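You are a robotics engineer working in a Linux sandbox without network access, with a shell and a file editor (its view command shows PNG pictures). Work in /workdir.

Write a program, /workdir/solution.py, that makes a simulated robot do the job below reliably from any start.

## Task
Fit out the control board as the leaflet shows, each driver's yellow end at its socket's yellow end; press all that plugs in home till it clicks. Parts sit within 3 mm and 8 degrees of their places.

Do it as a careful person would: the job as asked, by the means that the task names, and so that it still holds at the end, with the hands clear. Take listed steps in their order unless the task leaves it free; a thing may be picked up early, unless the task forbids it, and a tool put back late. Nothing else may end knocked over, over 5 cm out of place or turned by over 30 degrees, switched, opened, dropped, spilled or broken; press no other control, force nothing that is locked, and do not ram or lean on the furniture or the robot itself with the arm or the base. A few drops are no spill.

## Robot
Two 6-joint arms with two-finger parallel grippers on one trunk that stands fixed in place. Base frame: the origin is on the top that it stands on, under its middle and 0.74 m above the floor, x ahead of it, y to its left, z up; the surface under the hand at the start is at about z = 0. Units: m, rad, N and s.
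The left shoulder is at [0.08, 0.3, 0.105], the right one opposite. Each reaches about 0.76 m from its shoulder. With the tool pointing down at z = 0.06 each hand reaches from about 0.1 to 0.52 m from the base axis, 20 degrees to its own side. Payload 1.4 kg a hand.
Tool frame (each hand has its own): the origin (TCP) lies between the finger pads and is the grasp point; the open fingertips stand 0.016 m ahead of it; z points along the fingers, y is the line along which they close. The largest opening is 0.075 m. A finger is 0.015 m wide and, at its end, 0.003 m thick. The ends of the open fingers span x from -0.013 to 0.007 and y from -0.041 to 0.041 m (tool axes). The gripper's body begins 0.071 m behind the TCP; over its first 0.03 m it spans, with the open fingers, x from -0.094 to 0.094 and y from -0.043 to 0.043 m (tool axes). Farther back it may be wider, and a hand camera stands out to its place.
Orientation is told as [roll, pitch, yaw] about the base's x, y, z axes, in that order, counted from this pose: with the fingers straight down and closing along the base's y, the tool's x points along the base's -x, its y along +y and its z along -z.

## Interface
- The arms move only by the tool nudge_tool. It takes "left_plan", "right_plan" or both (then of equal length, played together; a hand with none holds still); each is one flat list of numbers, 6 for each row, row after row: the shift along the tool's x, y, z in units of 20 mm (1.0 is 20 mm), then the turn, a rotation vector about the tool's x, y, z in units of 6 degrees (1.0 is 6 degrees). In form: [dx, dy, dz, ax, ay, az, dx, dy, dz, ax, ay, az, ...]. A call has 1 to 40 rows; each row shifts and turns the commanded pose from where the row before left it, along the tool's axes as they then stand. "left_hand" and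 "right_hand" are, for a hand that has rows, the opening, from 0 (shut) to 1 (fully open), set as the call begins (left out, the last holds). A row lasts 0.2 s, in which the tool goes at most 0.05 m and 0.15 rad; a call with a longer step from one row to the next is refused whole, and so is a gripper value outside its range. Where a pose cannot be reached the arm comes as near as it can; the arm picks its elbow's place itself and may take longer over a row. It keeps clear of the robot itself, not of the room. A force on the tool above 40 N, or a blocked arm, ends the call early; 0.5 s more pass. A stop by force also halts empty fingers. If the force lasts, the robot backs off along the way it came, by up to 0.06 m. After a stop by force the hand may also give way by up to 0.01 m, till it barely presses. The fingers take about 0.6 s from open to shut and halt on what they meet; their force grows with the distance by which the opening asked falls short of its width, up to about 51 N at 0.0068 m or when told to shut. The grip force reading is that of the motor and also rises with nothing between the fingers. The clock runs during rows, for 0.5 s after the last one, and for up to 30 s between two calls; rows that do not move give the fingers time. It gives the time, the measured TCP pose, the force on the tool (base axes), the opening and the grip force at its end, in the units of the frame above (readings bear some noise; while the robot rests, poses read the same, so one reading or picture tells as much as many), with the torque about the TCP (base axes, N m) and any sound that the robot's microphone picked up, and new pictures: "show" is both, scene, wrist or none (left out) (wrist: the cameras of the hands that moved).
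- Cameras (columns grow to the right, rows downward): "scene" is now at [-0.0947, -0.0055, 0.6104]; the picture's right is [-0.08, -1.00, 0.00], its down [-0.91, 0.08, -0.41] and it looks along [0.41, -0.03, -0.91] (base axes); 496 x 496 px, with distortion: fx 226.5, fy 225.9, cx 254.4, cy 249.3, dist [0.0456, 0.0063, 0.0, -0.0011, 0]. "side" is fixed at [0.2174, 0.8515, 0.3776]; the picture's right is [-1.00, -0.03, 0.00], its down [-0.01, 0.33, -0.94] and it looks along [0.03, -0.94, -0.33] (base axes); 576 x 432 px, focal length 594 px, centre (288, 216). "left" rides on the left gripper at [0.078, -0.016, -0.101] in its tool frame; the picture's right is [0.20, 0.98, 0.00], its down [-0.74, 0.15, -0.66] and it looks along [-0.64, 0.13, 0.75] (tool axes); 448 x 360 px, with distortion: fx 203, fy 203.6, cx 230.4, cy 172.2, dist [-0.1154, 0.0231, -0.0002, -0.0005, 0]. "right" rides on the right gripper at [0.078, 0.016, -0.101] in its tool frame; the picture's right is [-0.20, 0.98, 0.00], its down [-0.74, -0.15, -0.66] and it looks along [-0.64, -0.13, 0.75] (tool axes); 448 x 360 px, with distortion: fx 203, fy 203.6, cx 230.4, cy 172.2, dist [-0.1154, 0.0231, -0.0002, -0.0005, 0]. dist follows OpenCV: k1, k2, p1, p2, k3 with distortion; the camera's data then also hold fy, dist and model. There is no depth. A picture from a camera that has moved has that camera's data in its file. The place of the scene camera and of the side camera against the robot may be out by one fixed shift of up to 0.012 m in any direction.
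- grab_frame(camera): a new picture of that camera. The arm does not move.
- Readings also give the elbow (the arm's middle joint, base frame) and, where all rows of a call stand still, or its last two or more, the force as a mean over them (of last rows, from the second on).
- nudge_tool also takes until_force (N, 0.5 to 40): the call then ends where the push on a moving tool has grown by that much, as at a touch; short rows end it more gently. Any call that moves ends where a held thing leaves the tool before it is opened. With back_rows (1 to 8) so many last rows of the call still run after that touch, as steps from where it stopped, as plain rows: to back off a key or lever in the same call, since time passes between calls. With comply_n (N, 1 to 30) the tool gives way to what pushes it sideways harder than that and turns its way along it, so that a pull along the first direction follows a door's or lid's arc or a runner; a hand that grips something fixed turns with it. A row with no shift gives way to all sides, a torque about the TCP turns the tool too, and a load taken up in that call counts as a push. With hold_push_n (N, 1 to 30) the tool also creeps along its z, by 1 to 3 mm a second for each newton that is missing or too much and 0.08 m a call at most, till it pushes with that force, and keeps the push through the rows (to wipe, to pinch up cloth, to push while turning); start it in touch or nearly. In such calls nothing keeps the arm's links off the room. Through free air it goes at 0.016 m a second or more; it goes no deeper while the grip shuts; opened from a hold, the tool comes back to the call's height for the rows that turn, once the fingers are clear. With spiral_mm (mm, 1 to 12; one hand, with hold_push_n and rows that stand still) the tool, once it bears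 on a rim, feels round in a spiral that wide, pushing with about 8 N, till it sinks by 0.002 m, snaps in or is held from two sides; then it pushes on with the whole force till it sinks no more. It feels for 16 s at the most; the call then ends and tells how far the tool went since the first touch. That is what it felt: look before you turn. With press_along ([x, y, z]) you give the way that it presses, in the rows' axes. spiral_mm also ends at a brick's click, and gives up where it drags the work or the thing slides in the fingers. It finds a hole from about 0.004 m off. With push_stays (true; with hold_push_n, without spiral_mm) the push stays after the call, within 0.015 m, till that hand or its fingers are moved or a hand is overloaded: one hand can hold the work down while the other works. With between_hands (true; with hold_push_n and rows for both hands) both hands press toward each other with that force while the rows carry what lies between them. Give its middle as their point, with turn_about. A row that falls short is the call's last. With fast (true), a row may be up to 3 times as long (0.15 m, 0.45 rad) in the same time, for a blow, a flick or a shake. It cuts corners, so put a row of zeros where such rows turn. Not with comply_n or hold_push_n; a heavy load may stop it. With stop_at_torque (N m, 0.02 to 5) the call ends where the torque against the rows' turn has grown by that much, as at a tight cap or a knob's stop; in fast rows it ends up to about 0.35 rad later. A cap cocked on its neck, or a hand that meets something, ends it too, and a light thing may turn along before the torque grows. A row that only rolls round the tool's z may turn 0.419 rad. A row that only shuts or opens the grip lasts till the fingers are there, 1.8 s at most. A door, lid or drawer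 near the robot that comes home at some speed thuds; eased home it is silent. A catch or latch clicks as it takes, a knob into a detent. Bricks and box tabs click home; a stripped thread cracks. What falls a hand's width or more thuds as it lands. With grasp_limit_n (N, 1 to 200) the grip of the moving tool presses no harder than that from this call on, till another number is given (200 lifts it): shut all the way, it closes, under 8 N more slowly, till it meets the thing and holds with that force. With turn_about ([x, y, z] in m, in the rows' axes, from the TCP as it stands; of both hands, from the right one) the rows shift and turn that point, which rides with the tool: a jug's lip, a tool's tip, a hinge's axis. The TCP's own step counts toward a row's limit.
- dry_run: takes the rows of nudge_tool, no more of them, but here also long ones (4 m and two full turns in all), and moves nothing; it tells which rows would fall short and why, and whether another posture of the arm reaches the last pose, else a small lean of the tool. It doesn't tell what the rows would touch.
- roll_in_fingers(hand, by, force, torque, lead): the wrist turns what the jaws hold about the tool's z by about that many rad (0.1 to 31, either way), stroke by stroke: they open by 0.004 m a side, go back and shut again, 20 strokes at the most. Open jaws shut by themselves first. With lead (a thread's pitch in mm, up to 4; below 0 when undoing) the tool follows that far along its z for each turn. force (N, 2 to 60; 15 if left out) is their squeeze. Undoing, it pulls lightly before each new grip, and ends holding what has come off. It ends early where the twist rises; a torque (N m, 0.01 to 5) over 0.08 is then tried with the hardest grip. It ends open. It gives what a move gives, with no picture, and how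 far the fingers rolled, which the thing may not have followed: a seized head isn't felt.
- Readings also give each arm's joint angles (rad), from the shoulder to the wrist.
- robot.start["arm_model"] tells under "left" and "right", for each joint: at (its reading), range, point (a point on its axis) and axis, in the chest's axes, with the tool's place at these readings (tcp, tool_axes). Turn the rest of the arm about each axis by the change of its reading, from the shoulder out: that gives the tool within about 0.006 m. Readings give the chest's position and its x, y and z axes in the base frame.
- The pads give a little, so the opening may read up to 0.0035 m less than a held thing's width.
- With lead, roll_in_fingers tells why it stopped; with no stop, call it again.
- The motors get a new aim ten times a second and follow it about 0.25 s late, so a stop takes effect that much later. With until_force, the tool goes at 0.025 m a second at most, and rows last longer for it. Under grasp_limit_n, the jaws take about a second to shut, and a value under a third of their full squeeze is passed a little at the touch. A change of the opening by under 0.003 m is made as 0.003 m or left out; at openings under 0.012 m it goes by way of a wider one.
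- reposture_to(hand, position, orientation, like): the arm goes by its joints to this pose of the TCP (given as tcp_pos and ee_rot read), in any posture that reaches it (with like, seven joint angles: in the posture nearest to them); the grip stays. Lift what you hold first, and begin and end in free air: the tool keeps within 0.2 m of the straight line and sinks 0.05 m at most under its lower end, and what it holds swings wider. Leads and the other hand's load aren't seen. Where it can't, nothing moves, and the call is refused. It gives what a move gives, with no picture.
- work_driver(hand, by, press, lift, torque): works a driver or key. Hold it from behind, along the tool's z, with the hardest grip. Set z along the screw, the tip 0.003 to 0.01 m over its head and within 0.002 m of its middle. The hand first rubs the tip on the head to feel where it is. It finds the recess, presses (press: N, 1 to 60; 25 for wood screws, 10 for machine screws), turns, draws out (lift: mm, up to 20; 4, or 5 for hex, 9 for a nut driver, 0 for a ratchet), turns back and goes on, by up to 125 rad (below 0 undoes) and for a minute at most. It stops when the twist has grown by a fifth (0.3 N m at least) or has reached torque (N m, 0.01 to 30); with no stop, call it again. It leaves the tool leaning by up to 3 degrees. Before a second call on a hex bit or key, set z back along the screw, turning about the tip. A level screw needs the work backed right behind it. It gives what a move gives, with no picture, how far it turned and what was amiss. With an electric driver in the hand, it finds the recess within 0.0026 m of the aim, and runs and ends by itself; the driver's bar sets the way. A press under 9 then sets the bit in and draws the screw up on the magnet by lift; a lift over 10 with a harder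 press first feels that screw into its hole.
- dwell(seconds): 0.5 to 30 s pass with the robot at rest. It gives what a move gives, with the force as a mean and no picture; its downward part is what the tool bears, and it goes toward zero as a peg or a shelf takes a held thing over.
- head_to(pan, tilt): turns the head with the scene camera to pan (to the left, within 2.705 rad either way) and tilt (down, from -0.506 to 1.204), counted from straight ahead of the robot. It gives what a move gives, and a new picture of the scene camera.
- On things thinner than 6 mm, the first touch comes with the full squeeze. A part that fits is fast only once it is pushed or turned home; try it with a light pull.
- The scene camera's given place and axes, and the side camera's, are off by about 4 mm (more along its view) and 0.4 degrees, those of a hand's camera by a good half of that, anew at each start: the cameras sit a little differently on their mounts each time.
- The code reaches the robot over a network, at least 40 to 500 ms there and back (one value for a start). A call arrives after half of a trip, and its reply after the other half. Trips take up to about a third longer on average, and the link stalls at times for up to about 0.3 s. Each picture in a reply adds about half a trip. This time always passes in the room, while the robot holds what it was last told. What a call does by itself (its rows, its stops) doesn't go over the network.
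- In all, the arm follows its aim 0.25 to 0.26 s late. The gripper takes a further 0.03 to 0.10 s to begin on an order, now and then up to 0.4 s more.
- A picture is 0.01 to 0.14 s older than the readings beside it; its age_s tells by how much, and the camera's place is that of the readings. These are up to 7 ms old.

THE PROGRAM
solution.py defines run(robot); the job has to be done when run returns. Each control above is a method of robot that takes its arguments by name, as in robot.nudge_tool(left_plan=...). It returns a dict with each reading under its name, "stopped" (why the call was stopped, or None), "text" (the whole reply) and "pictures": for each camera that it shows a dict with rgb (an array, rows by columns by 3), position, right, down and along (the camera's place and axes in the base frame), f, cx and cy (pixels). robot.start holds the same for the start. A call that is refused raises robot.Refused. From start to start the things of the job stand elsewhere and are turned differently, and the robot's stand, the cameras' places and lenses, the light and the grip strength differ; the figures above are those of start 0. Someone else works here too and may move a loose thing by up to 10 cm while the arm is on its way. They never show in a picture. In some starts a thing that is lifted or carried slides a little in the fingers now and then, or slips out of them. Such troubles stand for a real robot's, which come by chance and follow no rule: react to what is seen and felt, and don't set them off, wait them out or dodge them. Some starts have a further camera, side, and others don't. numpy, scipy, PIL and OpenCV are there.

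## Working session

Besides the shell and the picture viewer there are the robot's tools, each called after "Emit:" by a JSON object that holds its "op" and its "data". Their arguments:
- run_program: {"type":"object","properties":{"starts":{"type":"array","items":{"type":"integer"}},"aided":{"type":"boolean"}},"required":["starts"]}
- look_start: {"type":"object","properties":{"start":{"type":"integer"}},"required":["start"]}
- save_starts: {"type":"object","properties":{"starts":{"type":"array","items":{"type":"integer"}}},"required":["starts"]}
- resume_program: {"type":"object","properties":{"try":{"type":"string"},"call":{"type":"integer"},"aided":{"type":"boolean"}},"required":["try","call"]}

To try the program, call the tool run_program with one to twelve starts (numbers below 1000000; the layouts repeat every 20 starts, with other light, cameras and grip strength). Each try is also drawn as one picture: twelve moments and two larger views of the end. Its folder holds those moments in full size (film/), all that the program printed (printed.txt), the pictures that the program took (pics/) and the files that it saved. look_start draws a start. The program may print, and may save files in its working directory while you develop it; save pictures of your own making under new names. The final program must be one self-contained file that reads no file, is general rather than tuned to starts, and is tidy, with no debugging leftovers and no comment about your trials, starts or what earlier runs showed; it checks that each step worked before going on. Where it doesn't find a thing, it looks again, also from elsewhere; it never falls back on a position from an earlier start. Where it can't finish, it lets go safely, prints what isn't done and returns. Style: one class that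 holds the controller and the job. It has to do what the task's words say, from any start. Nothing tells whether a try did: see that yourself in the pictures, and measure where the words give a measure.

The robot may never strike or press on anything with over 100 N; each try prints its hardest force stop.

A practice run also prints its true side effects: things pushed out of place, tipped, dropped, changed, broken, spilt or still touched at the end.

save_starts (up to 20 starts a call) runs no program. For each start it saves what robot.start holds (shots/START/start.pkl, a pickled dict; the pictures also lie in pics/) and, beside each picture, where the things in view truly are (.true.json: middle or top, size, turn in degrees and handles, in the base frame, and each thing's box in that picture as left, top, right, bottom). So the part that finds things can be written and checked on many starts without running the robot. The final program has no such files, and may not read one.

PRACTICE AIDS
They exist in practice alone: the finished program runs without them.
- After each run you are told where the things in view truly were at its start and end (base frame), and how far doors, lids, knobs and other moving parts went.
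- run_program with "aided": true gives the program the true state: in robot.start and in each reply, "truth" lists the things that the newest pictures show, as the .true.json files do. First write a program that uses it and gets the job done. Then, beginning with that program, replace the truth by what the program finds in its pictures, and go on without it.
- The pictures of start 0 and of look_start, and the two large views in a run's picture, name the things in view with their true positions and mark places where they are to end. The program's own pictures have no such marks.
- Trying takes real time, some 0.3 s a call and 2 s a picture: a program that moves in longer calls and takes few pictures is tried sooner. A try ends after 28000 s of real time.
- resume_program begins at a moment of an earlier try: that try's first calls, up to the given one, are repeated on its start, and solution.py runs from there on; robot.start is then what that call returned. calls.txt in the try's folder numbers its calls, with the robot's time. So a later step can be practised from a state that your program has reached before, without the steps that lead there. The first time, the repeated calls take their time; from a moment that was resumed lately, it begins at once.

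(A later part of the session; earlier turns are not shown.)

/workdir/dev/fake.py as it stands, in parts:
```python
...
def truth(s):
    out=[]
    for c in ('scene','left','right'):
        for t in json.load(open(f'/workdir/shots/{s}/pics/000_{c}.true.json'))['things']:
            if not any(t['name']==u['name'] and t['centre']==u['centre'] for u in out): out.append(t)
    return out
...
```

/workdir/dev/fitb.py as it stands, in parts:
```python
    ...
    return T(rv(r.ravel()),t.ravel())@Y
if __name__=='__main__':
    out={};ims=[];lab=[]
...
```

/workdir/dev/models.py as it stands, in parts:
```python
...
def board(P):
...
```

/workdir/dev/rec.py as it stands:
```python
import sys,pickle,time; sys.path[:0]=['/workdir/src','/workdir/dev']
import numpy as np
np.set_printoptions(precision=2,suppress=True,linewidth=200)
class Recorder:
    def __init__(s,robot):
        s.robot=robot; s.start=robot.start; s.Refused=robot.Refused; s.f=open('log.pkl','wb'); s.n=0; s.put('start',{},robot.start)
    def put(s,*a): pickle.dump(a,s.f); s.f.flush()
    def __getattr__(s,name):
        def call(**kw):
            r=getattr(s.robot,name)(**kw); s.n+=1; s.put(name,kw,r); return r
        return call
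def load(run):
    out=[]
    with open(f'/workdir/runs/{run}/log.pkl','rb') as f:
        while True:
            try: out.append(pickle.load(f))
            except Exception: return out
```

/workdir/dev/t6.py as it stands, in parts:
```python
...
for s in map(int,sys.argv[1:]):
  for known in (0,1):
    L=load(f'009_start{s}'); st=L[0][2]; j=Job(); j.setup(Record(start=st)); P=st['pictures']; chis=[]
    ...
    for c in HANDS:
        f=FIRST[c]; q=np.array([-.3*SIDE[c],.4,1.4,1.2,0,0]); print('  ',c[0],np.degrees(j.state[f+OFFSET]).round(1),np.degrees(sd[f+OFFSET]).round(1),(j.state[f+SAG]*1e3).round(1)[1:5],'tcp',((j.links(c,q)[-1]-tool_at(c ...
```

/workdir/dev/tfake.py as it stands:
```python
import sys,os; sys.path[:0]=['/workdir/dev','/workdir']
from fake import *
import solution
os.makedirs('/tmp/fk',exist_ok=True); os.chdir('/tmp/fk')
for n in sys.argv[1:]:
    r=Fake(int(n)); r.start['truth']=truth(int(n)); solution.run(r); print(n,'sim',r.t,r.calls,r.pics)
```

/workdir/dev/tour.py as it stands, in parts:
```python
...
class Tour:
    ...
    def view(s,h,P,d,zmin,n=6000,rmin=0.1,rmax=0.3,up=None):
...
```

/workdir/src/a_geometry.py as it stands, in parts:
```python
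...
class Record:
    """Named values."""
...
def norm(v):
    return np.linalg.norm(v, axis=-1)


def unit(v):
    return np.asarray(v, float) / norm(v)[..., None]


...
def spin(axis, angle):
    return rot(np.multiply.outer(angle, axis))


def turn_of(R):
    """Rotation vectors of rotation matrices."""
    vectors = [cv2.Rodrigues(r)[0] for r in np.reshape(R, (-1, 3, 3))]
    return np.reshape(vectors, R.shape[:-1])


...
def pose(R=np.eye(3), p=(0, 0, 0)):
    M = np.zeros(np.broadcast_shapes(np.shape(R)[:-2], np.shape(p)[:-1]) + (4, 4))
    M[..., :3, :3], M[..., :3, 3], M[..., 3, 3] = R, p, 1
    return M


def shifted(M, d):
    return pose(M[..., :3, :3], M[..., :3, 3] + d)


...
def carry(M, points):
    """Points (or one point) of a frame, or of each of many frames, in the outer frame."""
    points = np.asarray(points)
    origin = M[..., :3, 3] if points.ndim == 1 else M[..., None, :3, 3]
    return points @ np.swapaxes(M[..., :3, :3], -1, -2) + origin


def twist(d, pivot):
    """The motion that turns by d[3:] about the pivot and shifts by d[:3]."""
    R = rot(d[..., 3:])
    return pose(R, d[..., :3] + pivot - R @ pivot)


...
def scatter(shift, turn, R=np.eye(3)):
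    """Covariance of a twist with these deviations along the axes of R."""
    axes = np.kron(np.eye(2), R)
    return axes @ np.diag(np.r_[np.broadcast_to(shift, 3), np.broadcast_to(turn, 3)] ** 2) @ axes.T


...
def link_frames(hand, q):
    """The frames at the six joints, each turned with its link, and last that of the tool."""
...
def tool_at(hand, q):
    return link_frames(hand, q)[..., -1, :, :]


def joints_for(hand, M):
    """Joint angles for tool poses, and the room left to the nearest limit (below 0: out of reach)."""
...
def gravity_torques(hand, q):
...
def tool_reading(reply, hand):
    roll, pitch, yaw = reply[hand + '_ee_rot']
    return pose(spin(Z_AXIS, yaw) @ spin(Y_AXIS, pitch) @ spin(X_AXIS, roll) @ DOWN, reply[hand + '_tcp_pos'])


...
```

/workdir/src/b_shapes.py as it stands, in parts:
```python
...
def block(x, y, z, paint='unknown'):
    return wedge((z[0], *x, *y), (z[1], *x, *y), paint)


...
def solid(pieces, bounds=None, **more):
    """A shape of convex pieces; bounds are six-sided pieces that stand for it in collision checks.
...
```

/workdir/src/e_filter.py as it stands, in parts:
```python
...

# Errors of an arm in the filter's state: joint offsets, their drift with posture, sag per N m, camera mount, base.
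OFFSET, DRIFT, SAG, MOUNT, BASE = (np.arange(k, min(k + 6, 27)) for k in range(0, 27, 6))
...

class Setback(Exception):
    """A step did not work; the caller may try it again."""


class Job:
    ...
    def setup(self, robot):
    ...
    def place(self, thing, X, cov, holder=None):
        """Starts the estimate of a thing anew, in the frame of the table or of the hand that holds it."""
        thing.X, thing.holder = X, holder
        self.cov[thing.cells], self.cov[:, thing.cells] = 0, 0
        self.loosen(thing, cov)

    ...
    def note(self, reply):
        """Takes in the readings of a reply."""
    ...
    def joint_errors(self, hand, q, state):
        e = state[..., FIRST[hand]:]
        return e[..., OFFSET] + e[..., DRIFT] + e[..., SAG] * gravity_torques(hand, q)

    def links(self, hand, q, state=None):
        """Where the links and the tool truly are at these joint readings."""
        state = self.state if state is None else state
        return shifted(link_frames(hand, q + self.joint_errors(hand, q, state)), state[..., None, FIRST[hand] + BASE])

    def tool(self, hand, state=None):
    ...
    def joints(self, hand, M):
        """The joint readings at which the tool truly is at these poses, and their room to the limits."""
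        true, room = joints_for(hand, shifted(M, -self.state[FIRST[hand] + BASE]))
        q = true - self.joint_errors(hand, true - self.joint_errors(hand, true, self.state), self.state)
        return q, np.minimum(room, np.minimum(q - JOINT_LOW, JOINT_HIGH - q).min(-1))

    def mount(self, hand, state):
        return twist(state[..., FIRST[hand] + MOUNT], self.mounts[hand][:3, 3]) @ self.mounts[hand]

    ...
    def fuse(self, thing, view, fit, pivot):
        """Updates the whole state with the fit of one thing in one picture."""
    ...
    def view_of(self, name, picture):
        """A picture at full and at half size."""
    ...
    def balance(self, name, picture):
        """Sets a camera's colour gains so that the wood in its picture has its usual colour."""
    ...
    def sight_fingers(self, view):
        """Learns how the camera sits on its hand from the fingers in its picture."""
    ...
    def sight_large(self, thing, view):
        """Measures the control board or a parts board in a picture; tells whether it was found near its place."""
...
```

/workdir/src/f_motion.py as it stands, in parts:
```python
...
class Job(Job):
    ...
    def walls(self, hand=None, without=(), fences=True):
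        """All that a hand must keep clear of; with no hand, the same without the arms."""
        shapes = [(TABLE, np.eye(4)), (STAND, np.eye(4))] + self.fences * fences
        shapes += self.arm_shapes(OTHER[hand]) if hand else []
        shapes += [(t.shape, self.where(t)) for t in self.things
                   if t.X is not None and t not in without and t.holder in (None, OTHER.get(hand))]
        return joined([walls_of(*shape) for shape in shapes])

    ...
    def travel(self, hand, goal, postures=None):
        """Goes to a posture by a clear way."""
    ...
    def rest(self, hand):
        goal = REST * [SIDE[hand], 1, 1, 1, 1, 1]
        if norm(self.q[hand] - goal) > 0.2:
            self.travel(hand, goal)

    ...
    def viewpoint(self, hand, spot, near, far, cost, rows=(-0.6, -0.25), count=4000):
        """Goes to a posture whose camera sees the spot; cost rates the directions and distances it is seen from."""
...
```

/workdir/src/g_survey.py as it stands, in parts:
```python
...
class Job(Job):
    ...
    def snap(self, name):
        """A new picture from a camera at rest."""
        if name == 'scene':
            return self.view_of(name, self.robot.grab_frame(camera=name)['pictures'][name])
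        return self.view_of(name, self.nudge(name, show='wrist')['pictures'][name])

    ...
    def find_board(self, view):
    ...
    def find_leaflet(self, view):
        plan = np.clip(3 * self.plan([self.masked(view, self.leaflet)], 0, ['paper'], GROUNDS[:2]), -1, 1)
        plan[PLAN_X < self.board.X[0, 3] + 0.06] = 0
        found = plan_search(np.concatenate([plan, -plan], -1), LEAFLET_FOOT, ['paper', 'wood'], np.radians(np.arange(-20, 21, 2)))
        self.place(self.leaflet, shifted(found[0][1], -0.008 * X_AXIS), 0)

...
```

```bash
cd /workdir; python3 - <<'E'
s=open('src/e_filter.py').read()
a=s.index('# Errors of an arm'); b=s.index('class Setback')
s=s[:a]+'''# Errors of an arm in the filter's state: joint offsets, their drift with posture, sag per N m, the camera's place on
# the hand, the hand's place on the arm, and the place of the base.
OFFSET, DRIFT, SAG, MOUNT, FLANGE, BASE = (np.arange(k, min(k + 6, 33)) for k in range(0, 33, 6))
DRIFT_SIZE = 0.0025
ARM_ERRORS = np.r_[[0.035] * 6, [DRIFT_SIZE] * 6, [0.002] * 3, [0.005] * 3, [0.0028] * 3, [0.003] * 3,
                   [0.003] * 3, [0.05] * 3, [0.0007] * 3]
FIRST = {'left': 0, 'right': 33, 'scene': 66, 'things': 72}


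'''+s[b:]
s=s.replace('''        return shifted(link_frames(hand, q + self.joint_errors(hand, q, state)), state[..., None, FIRST[hand] + BASE])
''','''        frames = link_frames(hand, q + self.joint_errors(hand, q, state))
        frames[..., -1, :, :] = frames[..., -1, :, :] @ twist(state[..., FIRST[hand] + FLANGE], np.zeros(3))
        return shifted(frames, state[..., None, FIRST[hand] + BASE])
''')
s=s.replace('''        true, room = joints_for(hand, shifted(M, -self.state[FIRST[hand] + BASE]))
''','''        M = shifted(M, -self.state[FIRST[hand] + BASE]) @ inv(twist(self.state[FIRST[hand] + FLANGE], np.zeros(3)))
        true, room = joints_for(hand, M)
''')
open('src/e_filter.py','w').write(s)
E
sed -i "s/,'tcp',/,'fl',(j.state[f+FLANGE]*[1e3,1e3,1e3,57.3,57.3,57.3]).round(1),'tcp',/" dev/t6.py; python3 dev/t6.py 0 3 7 9 16
```

```text
0 0 chi [6 0 1 1 3 2 1 2 2 6 4 5 1 2 1 2 6] board [-1.08 -0.69  0.5 ] [1.26 1.16 3.66]
   l [ 0.2 -0.5 -0.2  0.1 -0.6 -1.3] [0.2 0.4 0.6 0.3 0.1 1.5] [ 1.5  2.2  2.7 -0.3] fl [ 0.3 -1.1  0.9  0.  -0.2 -1.5] tcp [-3.  2. -4.] tray [-2.  1. -9.] [1. 1. 5.]
   r [0.5 0.5 0.1 0.2 2.3 0.1] [0.2 0.6 0.7 0.3 0.3 1.5] [-0.2  0.3  3.9  0.7] fl [ 0.6  0.5 -0.1 -0.  -0.3 -0.2] tcp [-2. -4. -3.] tray [ 4.  1. -7.] [2. 2. 7.]
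0 1 chi [ 6  1  1  1  3  3  2  2  3  9  5  7  1  2  2  4  6 10 12] board [ 0.   -0.49  0.6 ] [0.25 0.26 1.54]
   l [ 0.2 -0.5 -0.1 -0.1 -0.6 -1.4] [0.1 0.3 0.6 0.3 0.1 1.5] [1.5 2.4 3.8 0.1] fl [ 0.2 -1.1  0.7 -0.  -0.1 -1.4] tcp [-2.  2. -4.] tray [-0.  0. -6.] [0. 0. 2.]
   r [ 0.6  1.  -0.3  0.6  2.3  0.3] [0.2 0.5 0.6 0.3 0.3 1.5] [0.2 0.2 1.8 3. ] fl [-1.2  0.5 -0.5 -0.3 -0.4 -0.3] tcp [-1. -2. -4.] tray [ 0.  0. -5.] [0. 0. 3.]
3 0 chi [ 2  0  3  2 10  0  4  1  5  1  4  1  3  1  2  6  1 11  9] board [-9.44 10.92 29.94] [1.13 1.82 4.86]
   l [ 2.1  0.5  0.6  2.9  0.2 -0.1] [0.3 0.3 0.7 0.3 0.1 1.5] [-0.5  1.1  5.2 -6.4] fl [-0.2  0.3  0.4 -0.3 -0.2  0. ] tcp [-13.  17.  -4.] tray [-18.  12.  26.] [1. 2. 5.]
   r [ 1.7 -2.4  2.  -3.7 -2.   0.2] [0.2 0.8 0.8 0.5 0.2 1.5] [ 3.3  1.  -0.4 -3.2] fl [-0.2 -0.3 -1.3 -0.5 -0.5  0. ] tcp [-1. 17. -3.] tray [-0. 12. -3.] [2. 2. 8.]
3 1 chi [ 2  1  2  2 17  1  8  1  5  8  8] board [ 0.01  0.13 -0.6 ] [0.29 0.28 2.32]
   l [ 0.2  3.1 -1.5  2.4  0.4 -0.2] [0.2 0.5 0.7 0.5 0.2 1.5] [-1.2  0.1  7.  -0.1] fl [-3.3 -0.8  0.8 -0.1 -0.3 -0. ] tcp [-1. -1. -8.] tray [-0.  0.  0.] [0. 0. 3.]
   r [ 0.4 -3.7  2.8 -4.1 -1.7  0.3] [0.2 0.6 0.7 0.4 0.2 1.5] [ 4.4  1.4  0.7 -3.3] fl [-0.1 -0.1 -1.3 -0.5 -0.5  0.3] tcp [-1.  8. -2.] tray [0. 0. 0.] [0. 0. 5.]
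7 0 chi [ 3  0  3  4  1  8  2  2  4  2 14  4  9 16  9] board [ 10.69 -12.18 -52.09] [1.23 1.55 3.71]
   l [-2.1 -0.7 -0.1 -5.8 -0.4 -0.5] [0.2 0.5 0.7 0.3 0.1 1.5] [ 0.9  1.3 -0.3  0.3] fl [-0.3 -1.  -0.  -0.1 -0.4 -0.4] tcp [ 18. -21.   1.] tray [ 21. -13. -57.] [1. 2. 5.]
   r [-2.7  0.7  0.1  1.  -0.6 -1.9] [0.3 0.8 0.7 0.4 0.2 1.5] [-1.   0.4 -0.3 -0.1] fl [-0.5 -2.   0.5  0.1 -0.2 -2. ] tcp [  1. -19.  -3.] tray [-249.  433.  506.] [10. 10. 50.]
7 1 chi [ 3  2  4  6  3 19  9 22  1  2  3  3  4  9] board [  0.01  -0.12 -12.49] [0.28 0.29 2.17]
   l [-1.5 -5.3  3.6 -5.8 -0.7 -1. ] [0.2 0.4 0.6 0.3 0.2 1.5] [ 4.   1.6  0.8 -3.5] fl [ 0.5 -1.3  0.2  0.5 -0.4 -1.4] tcp [  2. -11.   3.] tray [ 0.  0. -5.] [0. 0. 4.]
   r [-0.5  0.9 -0.2  1.3 -0.6 -2. ] [0.2 0.5 0.6 0.3 0.2 1.5] [-1.1  0.5 -1.8 -1.2] fl [-0.5 -2.4  1.1  0.2 -0.2 -2.1] tcp [-2. -6. -3.] tray [ 0.  0. -5.] [0. 0. 3.]
9 0 chi [ 2  0  0  1  1  1  3  1  4  2  0  5  3  4  6  3  1  2  0  2 12  4] board [ -5.81  -7.68 -26.6 ] [1.18 1.43 3.47]
   l [-0.7 -0.6  1.1 -0.5  0.5 -0.8] [0.3 0.5 0.7 0.4 0.2 1.5] [ 1.3  0.3 -1.   0.5] fl [ 0.  -1.  -3.3  0.  -0.3 -1. ] tcp [-7. -6. -2.] tray [ -2.  -6. -17.] [2. 1. 5.]
   r [-0.8  1.3  0.1  3.4  1.8 -1.7] [0.2 0.6 0.7 0.3 0.1 1.5] [-0.3  1.   3.8  1.3] fl [-0.8 -1.5 -0.1  0.1 -0.5 -2.3] tcp [-12. -17.  -6.] tray [ -5.  -3. -17.] [1. 1. 5.]
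9 1 chi [ 2  1  0  1  3  1  6  2  2  2  0  5  3  4  4 15  3  3 16  7] board [ -0.31  -0.3  -11.93] [0.27 0.26 1.74]
   l [ 0.5 -0.1  0.5 -0.3  0.7 -0.6] [0.2 0.4 0.6 0.3 0.2 1.5] [ 0.6  0.2  0.6 -1.5] fl [-0.2 -1.1 -1.6  0.  -0.3 -0.9] tcp [-1.  0. -2.] tray [-0.  0. -3.] [0. 0. 3.]
   r [-0.7  3.2 -2.   3.8  1.9 -1.9] [0.1 0.5 0.7 0.3 0.2 1.5] [-1.3  0.3  7.8  1.3] fl [ 0.  -0.4  1.8  0.4 -0.5 -2.7] tcp [ -3. -13.  -8.] tray [0. 0. 0.] [0. 0. 5.]
16 0 chi [1 0 1 2 3 0 0 3 2 0 5 1 2 4 1 4 3 2 5 3] board [-6.18  3.3  21.09] [0.91 1.08 3.25]
   l [ 0.8  0.2  0.4  1.7 -1.1 -0.6] [0.2 0.3 0.6 0.3 0.1 1.5] [-0.6  0.9  4.2  1.5] fl [ 0.1 -0.6 -0.6  0.2 -0.4 -1.1] tcp [-8. 10. -1.] tray [-11.   5.  20.] [1. 1. 4.]
   r [ 1.6 -0.7 -0.1 -0.7  1.6  0. ] [0.2 0.6 0.7 0.3 0.2 1.5] [ 2.1  1.4 -0.4 -0.8] fl [-0.5  0.1 -0.9 -0.  -0.2  0.3] tcp [-0.  6. -2.] tray [ 5.  5. -6.] [2. 1. 5.]
16 1 chi [ 1  1  1  2  5  8 10  2  1  0 19 53  1  1  2  3  1] board [-0.14 -0.35  4.86] [0.27 0.25 1.78]
   l [-0.1  2.   0.   1.1 -1.1 -0.4] [0.2 0.3 0.6 0.3 0.1 1.5] [-2.8  0.1  0.4  7.5] fl [-0.2 -0.7 -2.6  0.5 -0.4 -1.2] tcp [-2.  3. -2.] tray [-0.  0.  0.] [0. 0. 2.]
   r [ 0.6 -0.9  0.2 -0.9  1.4 -0. ] [0.1 0.5 0.6 0.3 0.2 1.5] [ 2.1  1.2  1.2 -0.9] fl [-0.5 -0.   0.2  0.1 -0.4  0.3] tcp [ 1.  0. -2.] tray [0. 0. 0.] [0. 0. 5.]
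```

```bash
cd /workdir; cat > dev/t7.py <<'E'
from rec import *
from g_survey import *
np.set_printoptions(precision=4)
for s in (0,3,7,9,16):
    L=load(f'009_start{s}'); st=L[0][2]
    print(s,st['chest position'],st['chest axes'],st['pictures']['scene']['position'])
    for h in HANDS:
        d=[]
        for n,kw,r in L:
            if 'time_s' in r:
                a=np.array(r[h+'_joint angles']); q=joints_for(h,tool_reading(r,h))[0]; d.append((a,q))
        if s==7: print(d[0],d[9],d[40],sep='\n')
    if s==7: print(st['arm_model']['left'])
E
python3 dev/t7.py; sed -n 1,69p dev/base.py | grep -n -A8 "def q_of"
```

```text
0 [0.0, 0.0003, 0.1051] [[1.0, 0.0, 0.0], [0.0, 1.0, 0.0], [0.0, 0.0, 1.0]] [-0.0947 -0.0055  0.6104]
3 [0.0001, -0.0001, 0.1051] [[1.0, 0.0, 0.0], [0.0, 1.0, 0.0], [0.0, 0.0, 1.0]] [-0.0765  0.0201  0.6315]
7 [-0.0, 0.0002, 0.1049] [[1.0, 0.0, 0.0], [0.0, 1.0, 0.0], [0.0, 0.0, 1.0]] [-0.0854 -0.0003  0.6184]
(array([0.007, 0.447, 0.   , 1.306, 1.41 , 1.567, 0.009]), array([-0.007 ,  0.4462,  1.0668,  1.6496,  0.0032, -0.009 ]))
(array([-0.599,  0.152,  0.   ,  1.587,  1.206,  1.297,  1.389]), array([ 0.5996,  0.1532,  1.347 ,  1.4463,  0.2753, -1.3882]))
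(array([-0.335, -0.595,  0.   ,  1.995,  1.052,  1.576,  0.005]), array([ 0.337 , -0.5951,  1.7539,  1.2918, -0.0045, -0.0054]))
(array([0.007, 0.464, 0.   , 1.281, 1.422, 1.566, 0.014]), array([ 0.0069,  0.4641,  1.041 ,  1.6634, -0.0044,  0.0139]))
(array([-0.353, -0.588,  0.   ,  1.977,  1.07 ,  1.569, -0.005]), array([-0.3531, -0.5881,  1.7369,  1.3087, -0.0025, -0.0055]))
(array([0.124, 0.314, 0.   , 1.484, 1.316, 1.888, 1.175]), array([0.1241, 0.3133, 1.2441, 1.5558, 0.318 , 1.1747]))
{'at': [0.00698, 0.44698, 0.0, 1.30603, 1.40935, 1.56696, 0.00838], 'range': [[-2.58309, 3.01942], [-1.53589, 2.05949], [0.0, 0.0], [0.03491, 3.05433], [-1.53589, 1.53589], [0.03491, 3.10669], [-2.05949, 2.05949]], 'point': [[0.06, 0.3, -0.0409], [0.08, 0.2998, 0.0], [0.08, 0.2998, 0.0], [0.1941, 0.299, 0.2381], [0.4459, 0.2973, 0.2527], [0.4839, 0.2971, 0.1779], [0.4436, 0.2972, 0.1434]], 'axis': [[0.0, 0.0, -1.0], [0.007, 1.0, 0.0], [0.0, 0.0, 0.0], [0.007, 1.0, 0.0], [0.007, 1.0, 0.0], [0.9998, -0.007, -0.0208], [0.0208, 0.0037, 0.9998]], 'slides': [False, False, False, False, False, False, False], 'tcp': [0.3969, 0.2966, 0.0134], 'tool_axes': [[-0.9998, -0.0015, 0.0208], [-0.0015, 1.0, -0.0037], [-0.0208, -0.0037, -0.9998]]}
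9 [0.0001, 0.0001, 0.1049] [[1.0, 0.0, 0.0], [0.0, 1.0, 0.0], [0.0, 0.0, 1.0]] [-0.0762  0.0166  0.6309]
16 [-0.0001, -0.0001, 0.1049] [[1.0, 0.0, 0.0], [0.0, 1.0, 0.0], [0.0, 0.0, 1.0]] [-0.0793  0.0132  0.6262]
21:def q_of(r,h):
22-    q=np.array(r[h+'_joint angles'])[[0,1,3,4,5,6]]
23-    return q
24-LO=np.array([-2.58309,-1.53589,0.03491,-1.53589,0.03491,-2.05949]); HI=np.array([3.01942,2.05949,3.05433,1.53589,3.10669,2.05949])
25-SG={'left':1,'right':-1}
26-L1,L2,A2,L3,L4,OX=0.264,0.25224,0.24017,0.074,0.1663,0.044
27-def fk(h,q):
28-    s=SG[h]
29-    R=Rz(-s*q[0]); p=np.array([0.06,0.3*s,0.105])+R@[0.02,0,0]
```

```bash
cd /workdir; sed -i "s/\[0.003\] \* 3, \[0.05\] \* 3, \[0.0007\] \* 3\]/[0.0001] * 3, [0.0001] * 3, [0.02] * 3]/" src/e_filter.py; sed -i "s/,'fl',(j.state\[f+FLANGE\]\*\[1e3,1e3,1e3,57.3,57.3,57.3\]).round(1),/,'base',(j.state[f+BASE]*1e3).round(1),(sd[f+BASE]*1e3).round(1),/; s/for known in (0,1)/for known in (1,)/; s/q=np.array(\[-.3\*SIDE\[c\],.4,1.4,1.2,0,0\])/q=joints_for(c,pose(DOWN,[.4,.3*SIDE[c],.12]))[0]/" dev/t6.py; python3 dev/t6.py 0 3 7 9 16 18
```

```text
0 1 chi [6 1 1 2 3 2 2 2 2 4 5 4 1 2 4 5 4 3] board [-0.07 -0.21 -2.29] [0.28 0.27 1.96]
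   l [-0.1 -1.  -0.4  0.7 -0.7 -2.9] [0.2 0.3 0.8 0.7 0.1 0.2] [2.2 2.  3.2 0.5] base [ 2.8  0.3 -3.8] [1.  0.7 3.1] tcp [-0. -0. -4.] tray [-0.  0. -7.] [0. 0. 3.]
   r [-0.   1.3  0.1 -0.5  2.5 -0.4] [0.2 0.4 1.1 1.  0.2 0.3] [-0.   0.7  1.8  1.3] base [-3.7  1.8  4.5] [1.  0.9 4.5] tcp [-2. -6. -4.] tray [ 0.  0. -4.] [0. 0. 3.]
3 1 chi [ 2  1  2  2 11  2  4  0  4  3  3  3  3  1  1  6  2 10  7] board [-0.04 -0.47  2.19] [0.28 0.26 1.85]
   l [ 0.4  0.2  1.1  2.5  0.1 -0. ] [0.2 0.3 1.1 1.  0.1 0.2] [-0.3  1.3  5.  -5.2] base [15.6 -1.5  1.6] [0.6 0.9 4.6] tcp [-0.  0. -2.] tray [-0.  0. -2.] [0. 0. 2.]
   r [-1.4  0.7  0.6 -4.2 -2.2 -1.3] [0.3 0.8 1.2 1.1 0.2 0.3] [ 1.3  0.1 -2.6  0.9] base [-19.6  -1.6   6.5] [2.4 1.4 4.8] tcp [-4. -5. -6.] tray [ 0.  0. -2.] [0. 0. 4.]
7 1 chi [ 3  2  5  3  2  3  3  2 10  4 15  3  3  8  4  4  2] board [ 0.06 -0.38 -7.9 ] [0.27 0.27 1.97]
   l [ 0.5 -0.9 -0.9 -5.1 -0.4 -0.8] [0.2 0.4 0.8 0.5 0.1 0.2] [1.  1.2 4.  2.7] base [-25.3  -3.7  -4.7] [1.2 1.  2.5] tcp [-1. -0. -2.] tray [-0.  0. -9.] [0. 0. 3.]
   r [-0.7 -0.   0.5  1.  -0.6 -4.6] [0.2 0.6 0.9 0.7 0.2 0.2] [-0.1  1.   1.4 -3.1] base [3.5 3.1 1.1] [1.4 1.2 3.4] tcp [-3. -3. -0.] tray [ 0.  0. -5.] [0. 0. 3.]
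9 1 chi [2 1 1 1 7 1 3 1 4 2 1 6 7 1 1 4 4 1 1 6 5] board [ 0.1  -0.16 -8.23] [0.28 0.26 1.92]
   l [ 0.4 -0.4  0.1  0.2  0.6 -1.7] [0.2 0.5 1.2 1.2 0.1 0.2] [1.2 0.4 1.5 2.7] base [ 1.3  0.2 -0.7] [1.  1.1 5.4] tcp [-0. -0. -2.] tray [-0.  0. -1.] [0. 0. 3.]
   r [ 0.2  0.6  0.5  3.4  1.7 -4. ] [0.2 0.6 0.9 0.8 0.1 0.2] [0.1 1.1 3.4 4. ] base [16.3  3.4 -0.4] [1.9 1.2 4.2] tcp [-1. -3. -3.] tray [0. 0. 0.] [0. 0. 4.]
16 1 chi [1 1 1 2 3 4 1 1 2 2 9 1 2 3 1 1 3 4 1] board [ 0.03 -0.28 -0.41] [0.29 0.26 2.1 ]
   l [-0.3 -0.3 -0.2  2.5 -1.  -1.7] [0.2 0.3 1.1 1.1 0.1 0.2] [-0.   1.1  6.   4.8] base [11.2  0.6 -3.5] [0.7 0.7 4.8] tcp [ 0.  1. -0.] tray [-0.  0. -1.] [0. 0. 3.]
   r [ 0.  -0.4 -0.3 -0.8  1.4  0. ] [0.3 0.7 0.8 0.6 0.2 0.2] [1.7 1.2 2.3 1.3] base [-4.8  1.9 -0.2] [2.  1.3 2.8] tcp [-2. -2. -3.] tray [0. 0. 0.] [0. 0. 5.]
18 1 chi [8 1 3 5 4 0 1 1 1 5 4 2 7 1 1 0 1] board [ 0.07  0.18 -3.26] [0.29 0.27 1.91]
   l [ 0.3 -0.9 -0.3  1.2  0.4  4.3] [0.2 0.4 0.9 0.7 0.1 0.2] [1.6 1.  2.7 0.5] base [ 4.5 -3.9 -2.7] [1.1 1.1 3.3] tcp [-0. -0. -1.] tray [-0. -0. -2.] [0. 0. 3.]
   r [-0.3  0.   0.1 -0.6  0.2  1.5] [0.4 0.9 1.4 1.3 0.2 0.4] [0.1 0.3 1.8 0.6] base [-2.7  0.9  0.3] [2.6 3.2 5.9] tcp [-1. -1. -1.] tray [0. 0. 0.] [0. 0. 5.]
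```

```bash
cd /workdir; cat > solution.py <<'E'
import sys; sys.path[:0]=['/workdir/dev']
from rec import *
from g_survey import *
def run(robot):
    robot=Recorder(robot); j=Job(); j.setup(robot); f=open('notes.txt','w'); j.log=lambda *w: print(*[np.round(x,2) if isinstance(x,(float,np.ndarray)) else x for x in w],file=f,flush=True)
    P=robot.start['pictures']
    for n in ('scene',)+HANDS: j.balance(n,P[n])
    v=j.view_of('scene',P['scene']); j.find_board(v); j.find_leaflet(v)
    y=j.board.X[1,3]
    j.fences=[(solid([block((130,800),(-900,900),(0,65))]),np.eye(4)),(solid([block((-300,900),(-900,-620),(0,900))]),pose(p=[0,y,0]))]
    for h in HANDS: j.rest(h)
    for h in HANDS:
        for k in range(32):
            d=unit(np.r_[j.rng.normal(size=2),1.2 if k<4 else j.rng.uniform(.3,1.5)]); r=j.rng.uniform(.15,.3)
            try:
                if k%2 or k<6: j.viewpoint(h,j.board.X[:3,3]+[0,0,.045],.15,.3,lambda side,far:3*norm(side-d)+8*abs(far-r),rows=(-.6,-.25))
                else:
                    q=j.rng.uniform(JOINT_LOW+.15,JOINT_HIGH-.15,(60000,6)); M=j.links(h,q)[:,-1]; C=M@j.mount(h,j.state); p=carry(inv(C),j.board.X[:3,3]+[0,0,.045])
                    ok=(p[:,2]>.12)&(norm(p)<.33)&(abs(p[:,0])<.7*p[:,2])&(p[:,1]<-.2*p[:,2])&(p[:,1]>-.7*p[:,2])&(C[:,2,3]>.045+.45*norm(p))&(M[:,2,2]>-.65)
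                    q=q[ok]; q=q[j.room(h,q,j.walls(h))>.028]; j.travel(h,q[0])
            except (Setback,IndexError) as e: print(h,k,e); continue
            v=j.snap(h); j.sight_large(j.board,v)
        j.rest(h)
    print('cpu',time.process_time())
E
python3 dev/tfake.py 7
```

```text
cpu 40.851120607
7 sim 301.39999999999986 132 67
```

Emit:
{"op": "run_program", "data": {"starts": [3,7,9], "aided": true}}

```text
start 3: the program ran to its end; ended at 314 s after 132 calls; force stops 0; side effects: none; picture: runs/010_start3/film.png
truly, at the start (base frame, m): control board middle [0.415, 0.135, 0.03], turned -90.0 degrees; fan bridge middle [0.494, -0.202, 0.025], turned -50.0 degrees; axis driver module middle [0.268, 0.553, 0.008], turned 19.0 degrees; axis driver module middle [0.45, 0.487, 0.017], turned -142.0 degrees; axis driver module middle [0.342, 0.435, 0.017], turned 60.0 degrees; axis driver module middle [0.381, 0.357, 0.017], turned 67.0 degrees; extruder driver module middle [0.262, 0.403, 0.011], turned 179.0 degrees; blade fuse middle [0.346, -0.021, 0.006], turned 90.0 degrees; blade fuse middle [0.356, -0.182, 0.011], turned 7.0 degrees; blade fuse middle [0.319, -0.098, 0.011], turned 139.0 degrees; bed relay middle [0.507, 0.403, 0.023], turned 2.0 degrees; radio card middle [0.449, 0.345, 0.033], turned -94.0 degrees; memory stick middle [0.337, -0.235, 0.02], turned -90.0 degrees; parts board middle [0.395, -0.155, 0.01], turned -90.0 degrees; parts board middle [0.393, 0.404, 0.01], turned -94.0 degrees
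truly, at the end (base frame, m): control board middle [0.415, 0.135, 0.03], turned -90.0 degrees; fan bridge middle [0.494, -0.202, 0.025], turned -50.0 degrees; axis driver module middle [0.268, 0.553, 0.008], turned 19.0 degrees; axis driver module middle [0.45, 0.487, 0.017], turned -142.0 degrees; axis driver module middle [0.342, 0.435, 0.017], turned 60.0 degrees; axis driver module middle [0.381, 0.357, 0.017], turned 67.0 degrees; extruder driver module middle [0.262, 0.403, 0.011], turned 179.0 degrees; blade fuse middle [0.346, -0.021, 0.006], turned 90.0 degrees; blade fuse middle [0.356, -0.182, 0.011], turned 7.0 degrees; blade fuse middle [0.319, -0.098, 0.011], turned 139.0 degrees; bed relay middle [0.507, 0.403, 0.023], turned 2.0 degrees; radio card middle [0.449, 0.345, 0.033], turned -94.0 degrees; memory stick middle [0.337, -0.235, 0.02], turned -90.0 degrees; parts board middle [0.393, 0.404, 0.01], turned -94.0 degrees; parts board middle [0.395, -0.155, 0.01], turned -90.0 degrees
cpu 30.220395453

start 7: the program ran to its end; ended at 337 s after 132 calls; force stops 0; side effects: none; picture: runs/010_start7/film.png
truly, at the start (base frame, m): control board middle [0.359, -0.001, 0.03], turned -177.0 degrees; fan bridge middle [0.503, -0.27, 0.025], turned 75.0 degrees; axis driver module middle [0.235, 0.266, 0.008], turned -172.0 degrees; axis driver module middle [0.405, 0.227, 0.017], turned 28.0 degrees; axis driver module middle [0.404, 0.178, 0.017], turned 146.0 degrees; axis driver module middle [0.382, 0.373, 0.011], turned 132.0 degrees; extruder driver module middle [0.282, 0.155, 0.017], turned 37.0 degrees; blade fuse middle [0.307, -0.201, 0.011], turned -121.0 degrees; blade fuse middle [0.413, -0.363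, 0.011], turned 33.0 degrees; blade fuse middle [0.281, -0.165, 0.002], turned -47.0 degrees; bed relay middle [0.532, 0.251, 0.018], turned 13.0 degrees; radio card middle [0.453, 0.196, 0.033], turned -92.0 degrees; memory stick middle [0.345, -0.384, 0.02], turned -89.0 degrees; parts board middle [0.402, -0.302, 0.01], turned -89.0 degrees; parts board middle [0.395, 0.253, 0.01], turned -92.0 degrees; leaflet middle [0.675, 0.016, 0.133], turned -91.0 degrees
truly, at the end (base frame, m): control board middle [0.359, -0.001, 0.03], turned -177.0 degrees; fan bridge middle [0.503, -0.27, 0.025], turned 75.0 degrees; axis driver module middle [0.235, 0.266, 0.008], turned -172.0 degrees; axis driver module middle [0.405, 0.227, 0.017], turned 28.0 degrees; axis driver module middle [0.404, 0.178, 0.017], turned 146.0 degrees; axis driver module middle [0.382, 0.373, 0.011], turned 132.0 degrees; extruder driver module middle [0.282, 0.155, 0.017], turned 37.0 degrees; blade fuse middle [0.307, -0.201, 0.011], turned -121.0 degrees; blade fuse middle [0.413, -0.363, 0.011], turned 33.0 degrees; blade fuse middle [0.281, -0.165, 0.002], turned -47.0 degrees; bed relay middle [0.532, 0.251, 0.018], turned 13.0 degrees; radio card middle [0.453, 0.196, 0.033], turned -92.0 degrees; memory stick middle [0.345, -0.384, 0.02], turned -89.0 degrees; parts board middle [0.402, -0.302, 0.01], turned -89.0 degrees; parts board middle [0.395, 0.253, 0.01], turned -92.0 degrees
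cpu 31.413907099

start 9: the program ran to its end; ended at 328 s after 132 calls; force stops 0; side effects: none; picture: runs/010_start9/film.png
truly, at the start (base frame, m): control board middle [0.385, 0.16, 0.03], turned 89.0 degrees; fan bridge middle [0.456, -0.211, 0.019], turned 72.0 degrees; axis driver module middle [0.243, 0.496, 0.017], turned -86.0 degrees; axis driver module middle [0.187, 0.406, 0.008], turned -120.0 degrees; axis driver module middle [0.37, 0.435, 0.017], turned 48.0 degrees; axis driver module middle [0.488, 0.397, 0.011], turned -2.0 degrees; extruder driver module middle [0.449, 0.361, 0.017], turned 18.0 degrees; blade fuse middle [0.298, -0.032, 0.011], turned 102.0 degrees; blade fuse middle [0.216, -0.135, 0.002], turned 62.0 degrees; blade fuse middle [0.228, -0.08, 0.011], turned 152.0 degrees; bed relay middle [0.377, 0.484, 0.023], turned 13.0 degrees; radio card middle [0.404, 0.355, 0.033], turned -91.0 degrees; memory stick middle [0.293, -0.225, 0.02], turned -88.0 degrees; parts board middle [0.348, -0.143, 0.01], turned -88.0 degrees; parts board middle [0.345, 0.411, 0.01], turned -91.0 degrees
truly, at the end (base frame, m): control board middle [0.385, 0.16, 0.03], turned 89.0 degrees; fan bridge middle [0.456, -0.211, 0.019], turned 72.0 degrees; axis driver module middle [0.243, 0.496, 0.017], turned -86.0 degrees; axis driver module middle [0.187, 0.406, 0.008], turned -120.0 degrees; axis driver module middle [0.37, 0.435, 0.017], turned 48.0 degrees; axis driver module middle [0.488, 0.397, 0.011], turned -2.0 degrees; extruder driver module middle [0.449, 0.361, 0.017], turned 18.0 degrees; blade fuse middle [0.298, -0.032, 0.011], turned 102.0 degrees; blade fuse middle [0.216, -0.135, 0.002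], turned 62.0 degrees; blade fuse middle [0.228, -0.08, 0.011], turned 152.0 degrees; bed relay middle [0.377, 0.484, 0.023], turned 13.0 degrees; radio card middle [0.404, 0.355, 0.033], turned -91.0 degrees; memory stick middle [0.293, -0.225, 0.02], turned -88.0 degrees; parts board middle [0.345, 0.411, 0.01], turned -91.0 degrees; parts board middle [0.348, -0.143, 0.01], turned -88.0 degrees; leaflet middle [0.625, 0.22, 0.133], turned -90.0 degrees
cpu 30.99933379
```

```bash
cd /workdir; cat > dev/t8.py <<'E'
from rec import *
from g_survey import *
from fake import truth
import e_filter
D={}
for s in (3,7,9):
    L=load(f'010_start{s}'); st=L[0][2]; j=Job(); j.setup(Record(start=st)); P=st['pictures']; j.log=lambda *a:None
    for n in ('scene',)+HANDS: j.balance(n,P[n])
    t=[t for t in truth(s) if t['name']=='control board'][0]; tb=pose(spin(Z_AXIS,np.radians(t['yaw'])),[*t['centre'][:2],0]); j.place(j.board,tb,scatter([3e-4,3e-4,1e-4],[3e-4,3e-4,.005]))
    fits={h:[] for h in HANDS}; fuse=j.fuse; V={h:[] for h in HANDS}
    def keep(thing,view,fit,pivot):
        if thing is j.board: fits[view.name].append((view.q,fit,pivot))
        fuse(thing,view,fit,pivot)
    j.fuse=keep
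    for k,(n,kw,r) in enumerate(L[1:],1):
        j.note(r)
        for c,p in r.get('pictures',{}).items():
            cells=FIRST[c]+BASE; j.cov[cells,cells]+=.003**2
            v=j.view_of(c,p); j.sight_large(j.board,v); V[c].append(v.rgb)
    mounts={}
    for c in HANDS:
        j2=Job(); j2.setup(Record(start=st)); j2.sight_fingers(j2.view_of(c,dict(P[c],rgb=np.mean(V[c],0)))); mounts[c]=j2.state[FIRST[c]+MOUNT]
    D[s]=(tb,j.mounts,mounts,fits); print(s,[len(f) for f in fits.values()])
pickle.dump(D,open('dev/fits10.pkl','wb'))
E
python3 dev/t8.py; cat > dev/t9.py <<'E'
from rec import *
from g_survey import *
from scipy.optimize import least_squares
D=pickle.load(open('dev/fits10.pkl','rb'))
def tool(h,q,p,model):
    e=p['off']+p['sag']*gravity_torques(h,q)
    if model.startswith('joint'):
        M=tool_at(h,q+e)
    if 'tcp4' in model or 'tcp45' in model or 'tcpall' in model:
        m=np.array([0,0,0,1,0,0]) if 'tcp4 ' in model+' ' else np.array([0,0,0,1,1,1]) if 'tcp45' in model else np.ones(6)
        M=pose(M[:,:3,:3],tool_at(h,q+e-m*p['off'])[:,:3,3])
    F=link_frames(h,q)
    if 'base' in model: M=shifted(M,p['base'])
    if 'shoulder' in model: M=shifted(M,F[:,0,:3,:3]@p['sh'])
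    if 'link4' in model: M=shifted(M,F[:,3,:3,:3]@p['l4'])
    if 'link3' in model: M=shifted(M,F[:,2,:3,:3]@p['l3'])
    return M
PR=dict(off=np.ones(6)*.06,sag=np.array([.002]*3+[.005]*3),base=np.ones(3)*.03,sh=np.ones(3)*.03,l4=np.ones(3)*.03,l3=np.ones(3)*.03,mount=np.r_[[.0028]*3,[.003]*3],board=np.array([3e-4,3e-4,1e-4,3e-4,3e-4,.005]))
def fit(s,h,model):
    tb,mt,mf,fits=D[s]; q=np.array([f[0] for f in fits[h]]); X=np.array([twist(np.linalg.solve(f[1].info+np.eye(6),f[1].pull),f[2])@f[1].X for f in fits[h]])
    sig=np.concatenate(list(PR.values())); 
    def un(x): return dict(zip(PR,np.split(x*sig,np.cumsum([len(v) for v in PR.values()])[:-1])))
    def res(x,raw=False):
        p=un(x); B=twist(p['board'],tb[:3,3])@tb; Mm=B@inv(X)@inv(twist(p['mount'],mt[h][:3,3])@mt[h]); M=tool(h,q,p,model)
        r=np.c_[Mm[:,:3,3]-M[:,:3,3],turn_of(Mm[:,:3,:3]@np.swapaxes(M[:,:3,:3],1,2))]
        return r if raw else np.r_[(r/np.r_[[.0007]*3,[.004]*3]).ravel(),x]
    o=least_squares(res,np.zeros(len(sig)),loss='soft_l1',f_scale=2); r=res(o.x,1); p=un(o.x)
    print('  %-18s cost %5.0f'%(model,o.cost),'rms',(np.sqrt((r**2).mean(0))*1e3).round(1),'off',np.degrees(p['off']).round(1),*[(k,(p[k]*1e3).round(1)) for k in('base','sh','l4','l3') if abs(p[k]).max()>1e-5],'sag',(p['sag'][1:5]*1e3).round(1),'mount-f',((p['mount']-mf[h])*1e3).round(1)[:3])
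if __name__=='__main__':
  for s,h in ((7,'left'),(3,'right'),(9,'right')):
    print(s,h)
    for m in ('joint','joint base','joint shoulder','joint link4','joint link3','joint tcp4','joint tcp45','joint tcpall'): fit(s,h,m)
E
python3 dev/t9.py
```

```text
3 [32, 32]
7 [32, 32]
9 [32, 32]
7 left
  joint              cost   213 rms [0.8 0.5 0.9 1.4 2.8 2.2] off [-0.5 -1.   0.2 -6.3 -0.4 -1.1] sag [1.4 2.  2.2 6.4] mount-f [-0.  -0.5 -0.4]
  joint base         cost    55 rms [0.6 0.5 0.8 1.9 1.5 2.2] off [ 0.6 -0.3 -1.1 -6.  -0.4 -1.1] ('base', array([-29.2,  -3.6,  -1.1])) sag [0.8 3.3 3.4 4.3] mount-f [ 0.3 -0.6  0.7]
  joint shoulder     cost   181 rms [0.9 1.1 1.3 1.9 2.4 2.2] off [-1.5  0.9 -2.7 -5.2 -0.4 -1. ] ('sh', array([-13.5,   0.2,  -7.2])) sag [ 0.1  3.8 -4.3  5. ] mount-f [-0.8 -0.8 -5.5]
  joint link4        cost   199 rms [0.7 0.7 1.  1.8 2.9 2.2] off [-0.7 -1.2  0.7 -6.3 -0.4 -1.1] ('l4', array([ 3.2, -0.7,  1.4])) sag [ 2.1 -0.5  6.5  4.7] mount-f [-0.2 -0.7 -2.2]
  joint link3        cost   186 rms [0.9 0.9 1.  1.9 2.8 2.3] off [-1.   0.5 -3.9 -3.5 -0.4 -1. ] ('l3', array([13.6, -1. , -8. ])) sag [-0.3  4.6 -6.5  7.4] mount-f [-0.7 -0.5 -3.8]
  joint tcp4         cost   422 rms [3.1 2.1 3.1 2.3 3.7 2.6] off [-2.3  0.9  1.9 -5.8 -0.5 -1.1] sag [  1.9 -13.1   9.9   6. ] mount-f [-1.3 -0.6 -9.5]
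  joint tcp45        cost   429 rms [3.2 2.1 2.9 2.3 3.9 2.7] off [-2.1  1.   3.2 -5.9 -0.5 -1. ] sag [  1.6 -17.3  12.4   7.9] mount-f [-1.4 -1.4 -9.3]
  joint tcpall       cost   555 rms [3.  2.1 3.  3.4 5.5 2.7] off [-0.1 -1.8 -1.8 -1.8 -0.5 -1.1] sag [ 3.2 -6.9  5.7 13.3] mount-f [-0.9 -1.7 -6.6]
3 right
  joint              cost   196 rms [1.  0.8 1.3 2.9 3.1 2.7] off [ 0.4 -0.9  1.7 -3.3 -2.6 -0.9] sag [ 1.4 -0.9 -1.3  2.1] mount-f [ 0.   0.1 -1.7]
  joint base         cost   124 rms [0.9 0.8 1.5 2.8 2.8 3.1] off [-1.   0.2 -0.  -3.5 -2.4 -1. ] ('base', array([-16. ,  -0.4,  -0.4])) sag [ 0.6  1.2  2.9 -1.1] mount-f [0.3 0.1 0.1]
  joint shoulder     cost   157 rms [1.1 0.9 1.8 2.9 3.  3.1] off [ 0.2  0.4 -0.3 -2.9 -2.4 -1. ] ('sh', array([-8. , -0.1, -3.9])) sag [ 0.6  0.4 -1.9 -0.3] mount-f [-0.3  0.1 -4.2]
  joint link4        cost   178 rms [1.2 0.8 1.8 3.6 3.5 3. ] off [ 0.2 -1.7  2.3 -3.5 -2.4 -1. ] ('l4', array([3.8, 0.3, 2.1])) sag [ 2.2 -2.1  2.  -1.1] mount-f [-0.4  0.1 -3.9]
  joint link3        cost   164 rms [1.2 0.9 1.5 2.5 2.9 2.9] off [ 0.1  0.3 -1.8 -1.8 -2.5 -0.9] ('l3', array([ 6.7,  0.4, -6.2])) sag [ 0.3  3.2 -4.3  1.8] mount-f [-0.2  0.1 -3.7]
  joint tcp4         cost   231 rms [1.5 1.3 1.9 5.  4.9 2.9] off [ 0.2 -0.5 -0.3 -2.  -2.5 -1.1] sag [  1.5   1.6 -17.   -2.3] mount-f [-0.4  0.2 -4.8]
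  joint tcp45        cost   431 rms [2.1 1.9 4.2 4.7 3.  3.3] off [ 0.9 -0.4 -1.1 -2.1 -2.1 -0.9] sag [  1.5   3.9 -18.1  -0.9] mount-f [-0.4 -0.8 -4.9]
  joint tcpall       cost   499 rms [2.1 2.  4.1 4.9 3.  3.3] off [ 0.5 -0.7 -0.7 -0.7 -2.  -0.8] sag [  1.1  -0.3 -17.8   0.6] mount-f [-0.3 -0.8 -4.4]
9 right
  joint              cost   204 rms [1.3 0.9 1.  3.4 3.  3.2] off [-1.5  1.5 -0.   3.6  1.4 -4. ] sag [-0.8  1.5  2.3  5.9] mount-f [0.4 0.6 2. ]
  joint base         cost    98 rms [0.9 0.9 0.9 2.4 3.  3.3] off [ 0.6 -0.2  0.8  4.2  1.4 -4.1] ('base', array([20.8,  3.3, -5. ])) sag [0.5 0.3 1.5 8.7] mount-f [0.1 0.3 0.1]
  joint shoulder     cost   149 rms [1.4 1.2 1.  2.5 2.4 3.4] off [-0.8 -1.5  2.4  3.6  1.5 -4. ] ('sh', array([14.4, -0.5, -2.8])) sag [ 1.2 -1.4  9.5  6.1] mount-f [0.8 0.4 5.3]
  joint link4        cost   195 rms [1.3 1.  1.  3.6 3.5 3.3] off [-1.3  3.1 -1.3  3.8  1.4 -4. ] ('l4', array([-0.9,  0.1, -4.6])) sag [-1.9  2.4 -3.2  8.4] mount-f [0.6 0.5 3.6]
  joint link3        cost   175 rms [1.5 1.  1.4 3.1 2.5 3.2] off [-0.9  0.3  2.2  1.3  1.5 -4. ] ('l3', array([-9.7, -0.4,  7.4])) sag [0.6 2.  7.  4.7] mount-f [0.8 0.5 5.1]
  joint tcp4         cost   347 rms [1.5 1.9 1.9 9.  9.  3. ] off [-0.9  2.1  1.3  1.8  1.4 -3.9] sag [-1.9 -2.  28.8  5.6] mount-f [1.1 0.7 6.2]
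  joint tcp45        cost   305 rms [1.6 2.  1.6 6.3 8.2 3.6] off [-1.3  2.1  2.1  1.9  1.7 -3.8] sag [-2.1 -3.4 22.4  6.4] mount-f [ 0.8 -2.2  6.5]
  joint tcpall       cost   429 rms [1.9 2.6 1.5 4.8 7.2 3.5] off [ 0.1  0.6  0.6  0.6  1.7 -3.8] sag [ 0.3  6.8 21.3 15.8] mount-f [ 0.4 -2.8  5.5]
```

```bash
cd /workdir; cat > dev/t10.py <<'E'
from t9 import *
import t9
src=open('dev/t9.py').read()
exec(src[src.index('def fit'):src.index("if __name__")].rstrip()+"\n    return p,r,q")
for s in D:
  for h in HANDS:
    p,r,q=fit(s,h,'joint base'); q0=joints_for(h,pose(DOWN,[.4,.3*SIDE[h],.12]))[0]
    print('     left at home',((tool_at(h,q0+p['off'])-tool_at(h,q0))[:3,3]+p['base'])*1e3,'median res',np.median(abs(r),0)*1e3,'max',abs(r).max(0)*1e3)
E
python3 dev/t10.py
```

```text
  joint base         cost    63 rms [0.6 0.8 0.7 2.2 2.2 2.6] off [ 0.3  0.1 -0.2  3.9 -0.1  0. ] ('base', array([15.2, -0.5, -5.4])) sag [-0.1  1.   3.8 -6.2] mount-f [-0.2 -0.4  0. ]
     left at home [-0.2   1.36 -1.65] median res [0.41 0.77 0.28 1.19 1.62 1.44] max [1.43 1.4  2.94 4.73 5.53 5.45]
  joint base         cost   124 rms [0.9 0.8 1.5 2.8 2.8 3.1] off [-1.   0.2 -0.  -3.5 -2.4 -1. ] ('base', array([-16. ,  -0.4,  -0.4])) sag [ 0.6  1.2  2.9 -1.1] mount-f [0.3 0.1 0.1]
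     left at home [-1.1  -0.05 -3.18] median res [0.57 0.52 1.04 1.78 2.01 2.12] max [1.95 1.84 3.51 6.18 5.92 7.52]
  joint base         cost    55 rms [0.6 0.5 0.8 1.9 1.5 2.2] off [ 0.6 -0.3 -1.1 -6.  -0.4 -1.1] ('base', array([-29.2,  -3.6,  -1.1])) sag [0.8 3.3 3.4 4.3] mount-f [ 0.3 -0.6  0.7]
     left at home [0.29 0.79 1.93] median res [0.35 0.4  0.48 1.51 1.   1.29] max [1.27 1.09 2.15 3.91 3.19 5.35]
  joint base         cost    58 rms [0.6 0.6 0.6 2.2 2.3 3.3] off [ 0.   0.  -0.8  1.4 -0.8 -4.3] ('base', array([ 5.1, -0.7, -3. ])) sag [0.4 2.3 4.7 3.4] mount-f [0.4 0.8 0.4]
     left at home [ 2.34 -1.69  0.96] median res [0.36 0.39 0.43 1.26 1.75 2.43] max [1.38 1.43 1.39 5.57 5.55 6.18]
  joint base         cost    40 rms [0.3 0.6 0.5 2.5 2.6 1.9] off [ 0.8  0.2 -0.2  0.2  0.6 -1.6] ('base', array([-0.9, -1.4, -1.4])) sag [ 0.1  0.7  6.  -0.3] mount-f [-0.1 -0.2  0.1]
     left at home [-1.01  0.33 -1.75] median res [0.16 0.4  0.29 1.5  1.89 1.58] max [0.76 1.31 1.37 6.15 6.58 3.12]
  joint base         cost    98 rms [0.9 0.9 0.9 2.4 3.  3.3] off [ 0.6 -0.2  0.8  4.2  1.4 -4.1] ('base', array([20.8,  3.3, -5. ])) sag [0.5 0.3 1.5 8.7] mount-f [0.1 0.3 0.1]
     left at home [ 0.38 -0.57 -2.62] median res [0.77 0.47 0.44 1.31 2.24 1.89] max [1.77 2.02 2.55 6.1  7.6  7.06]
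```

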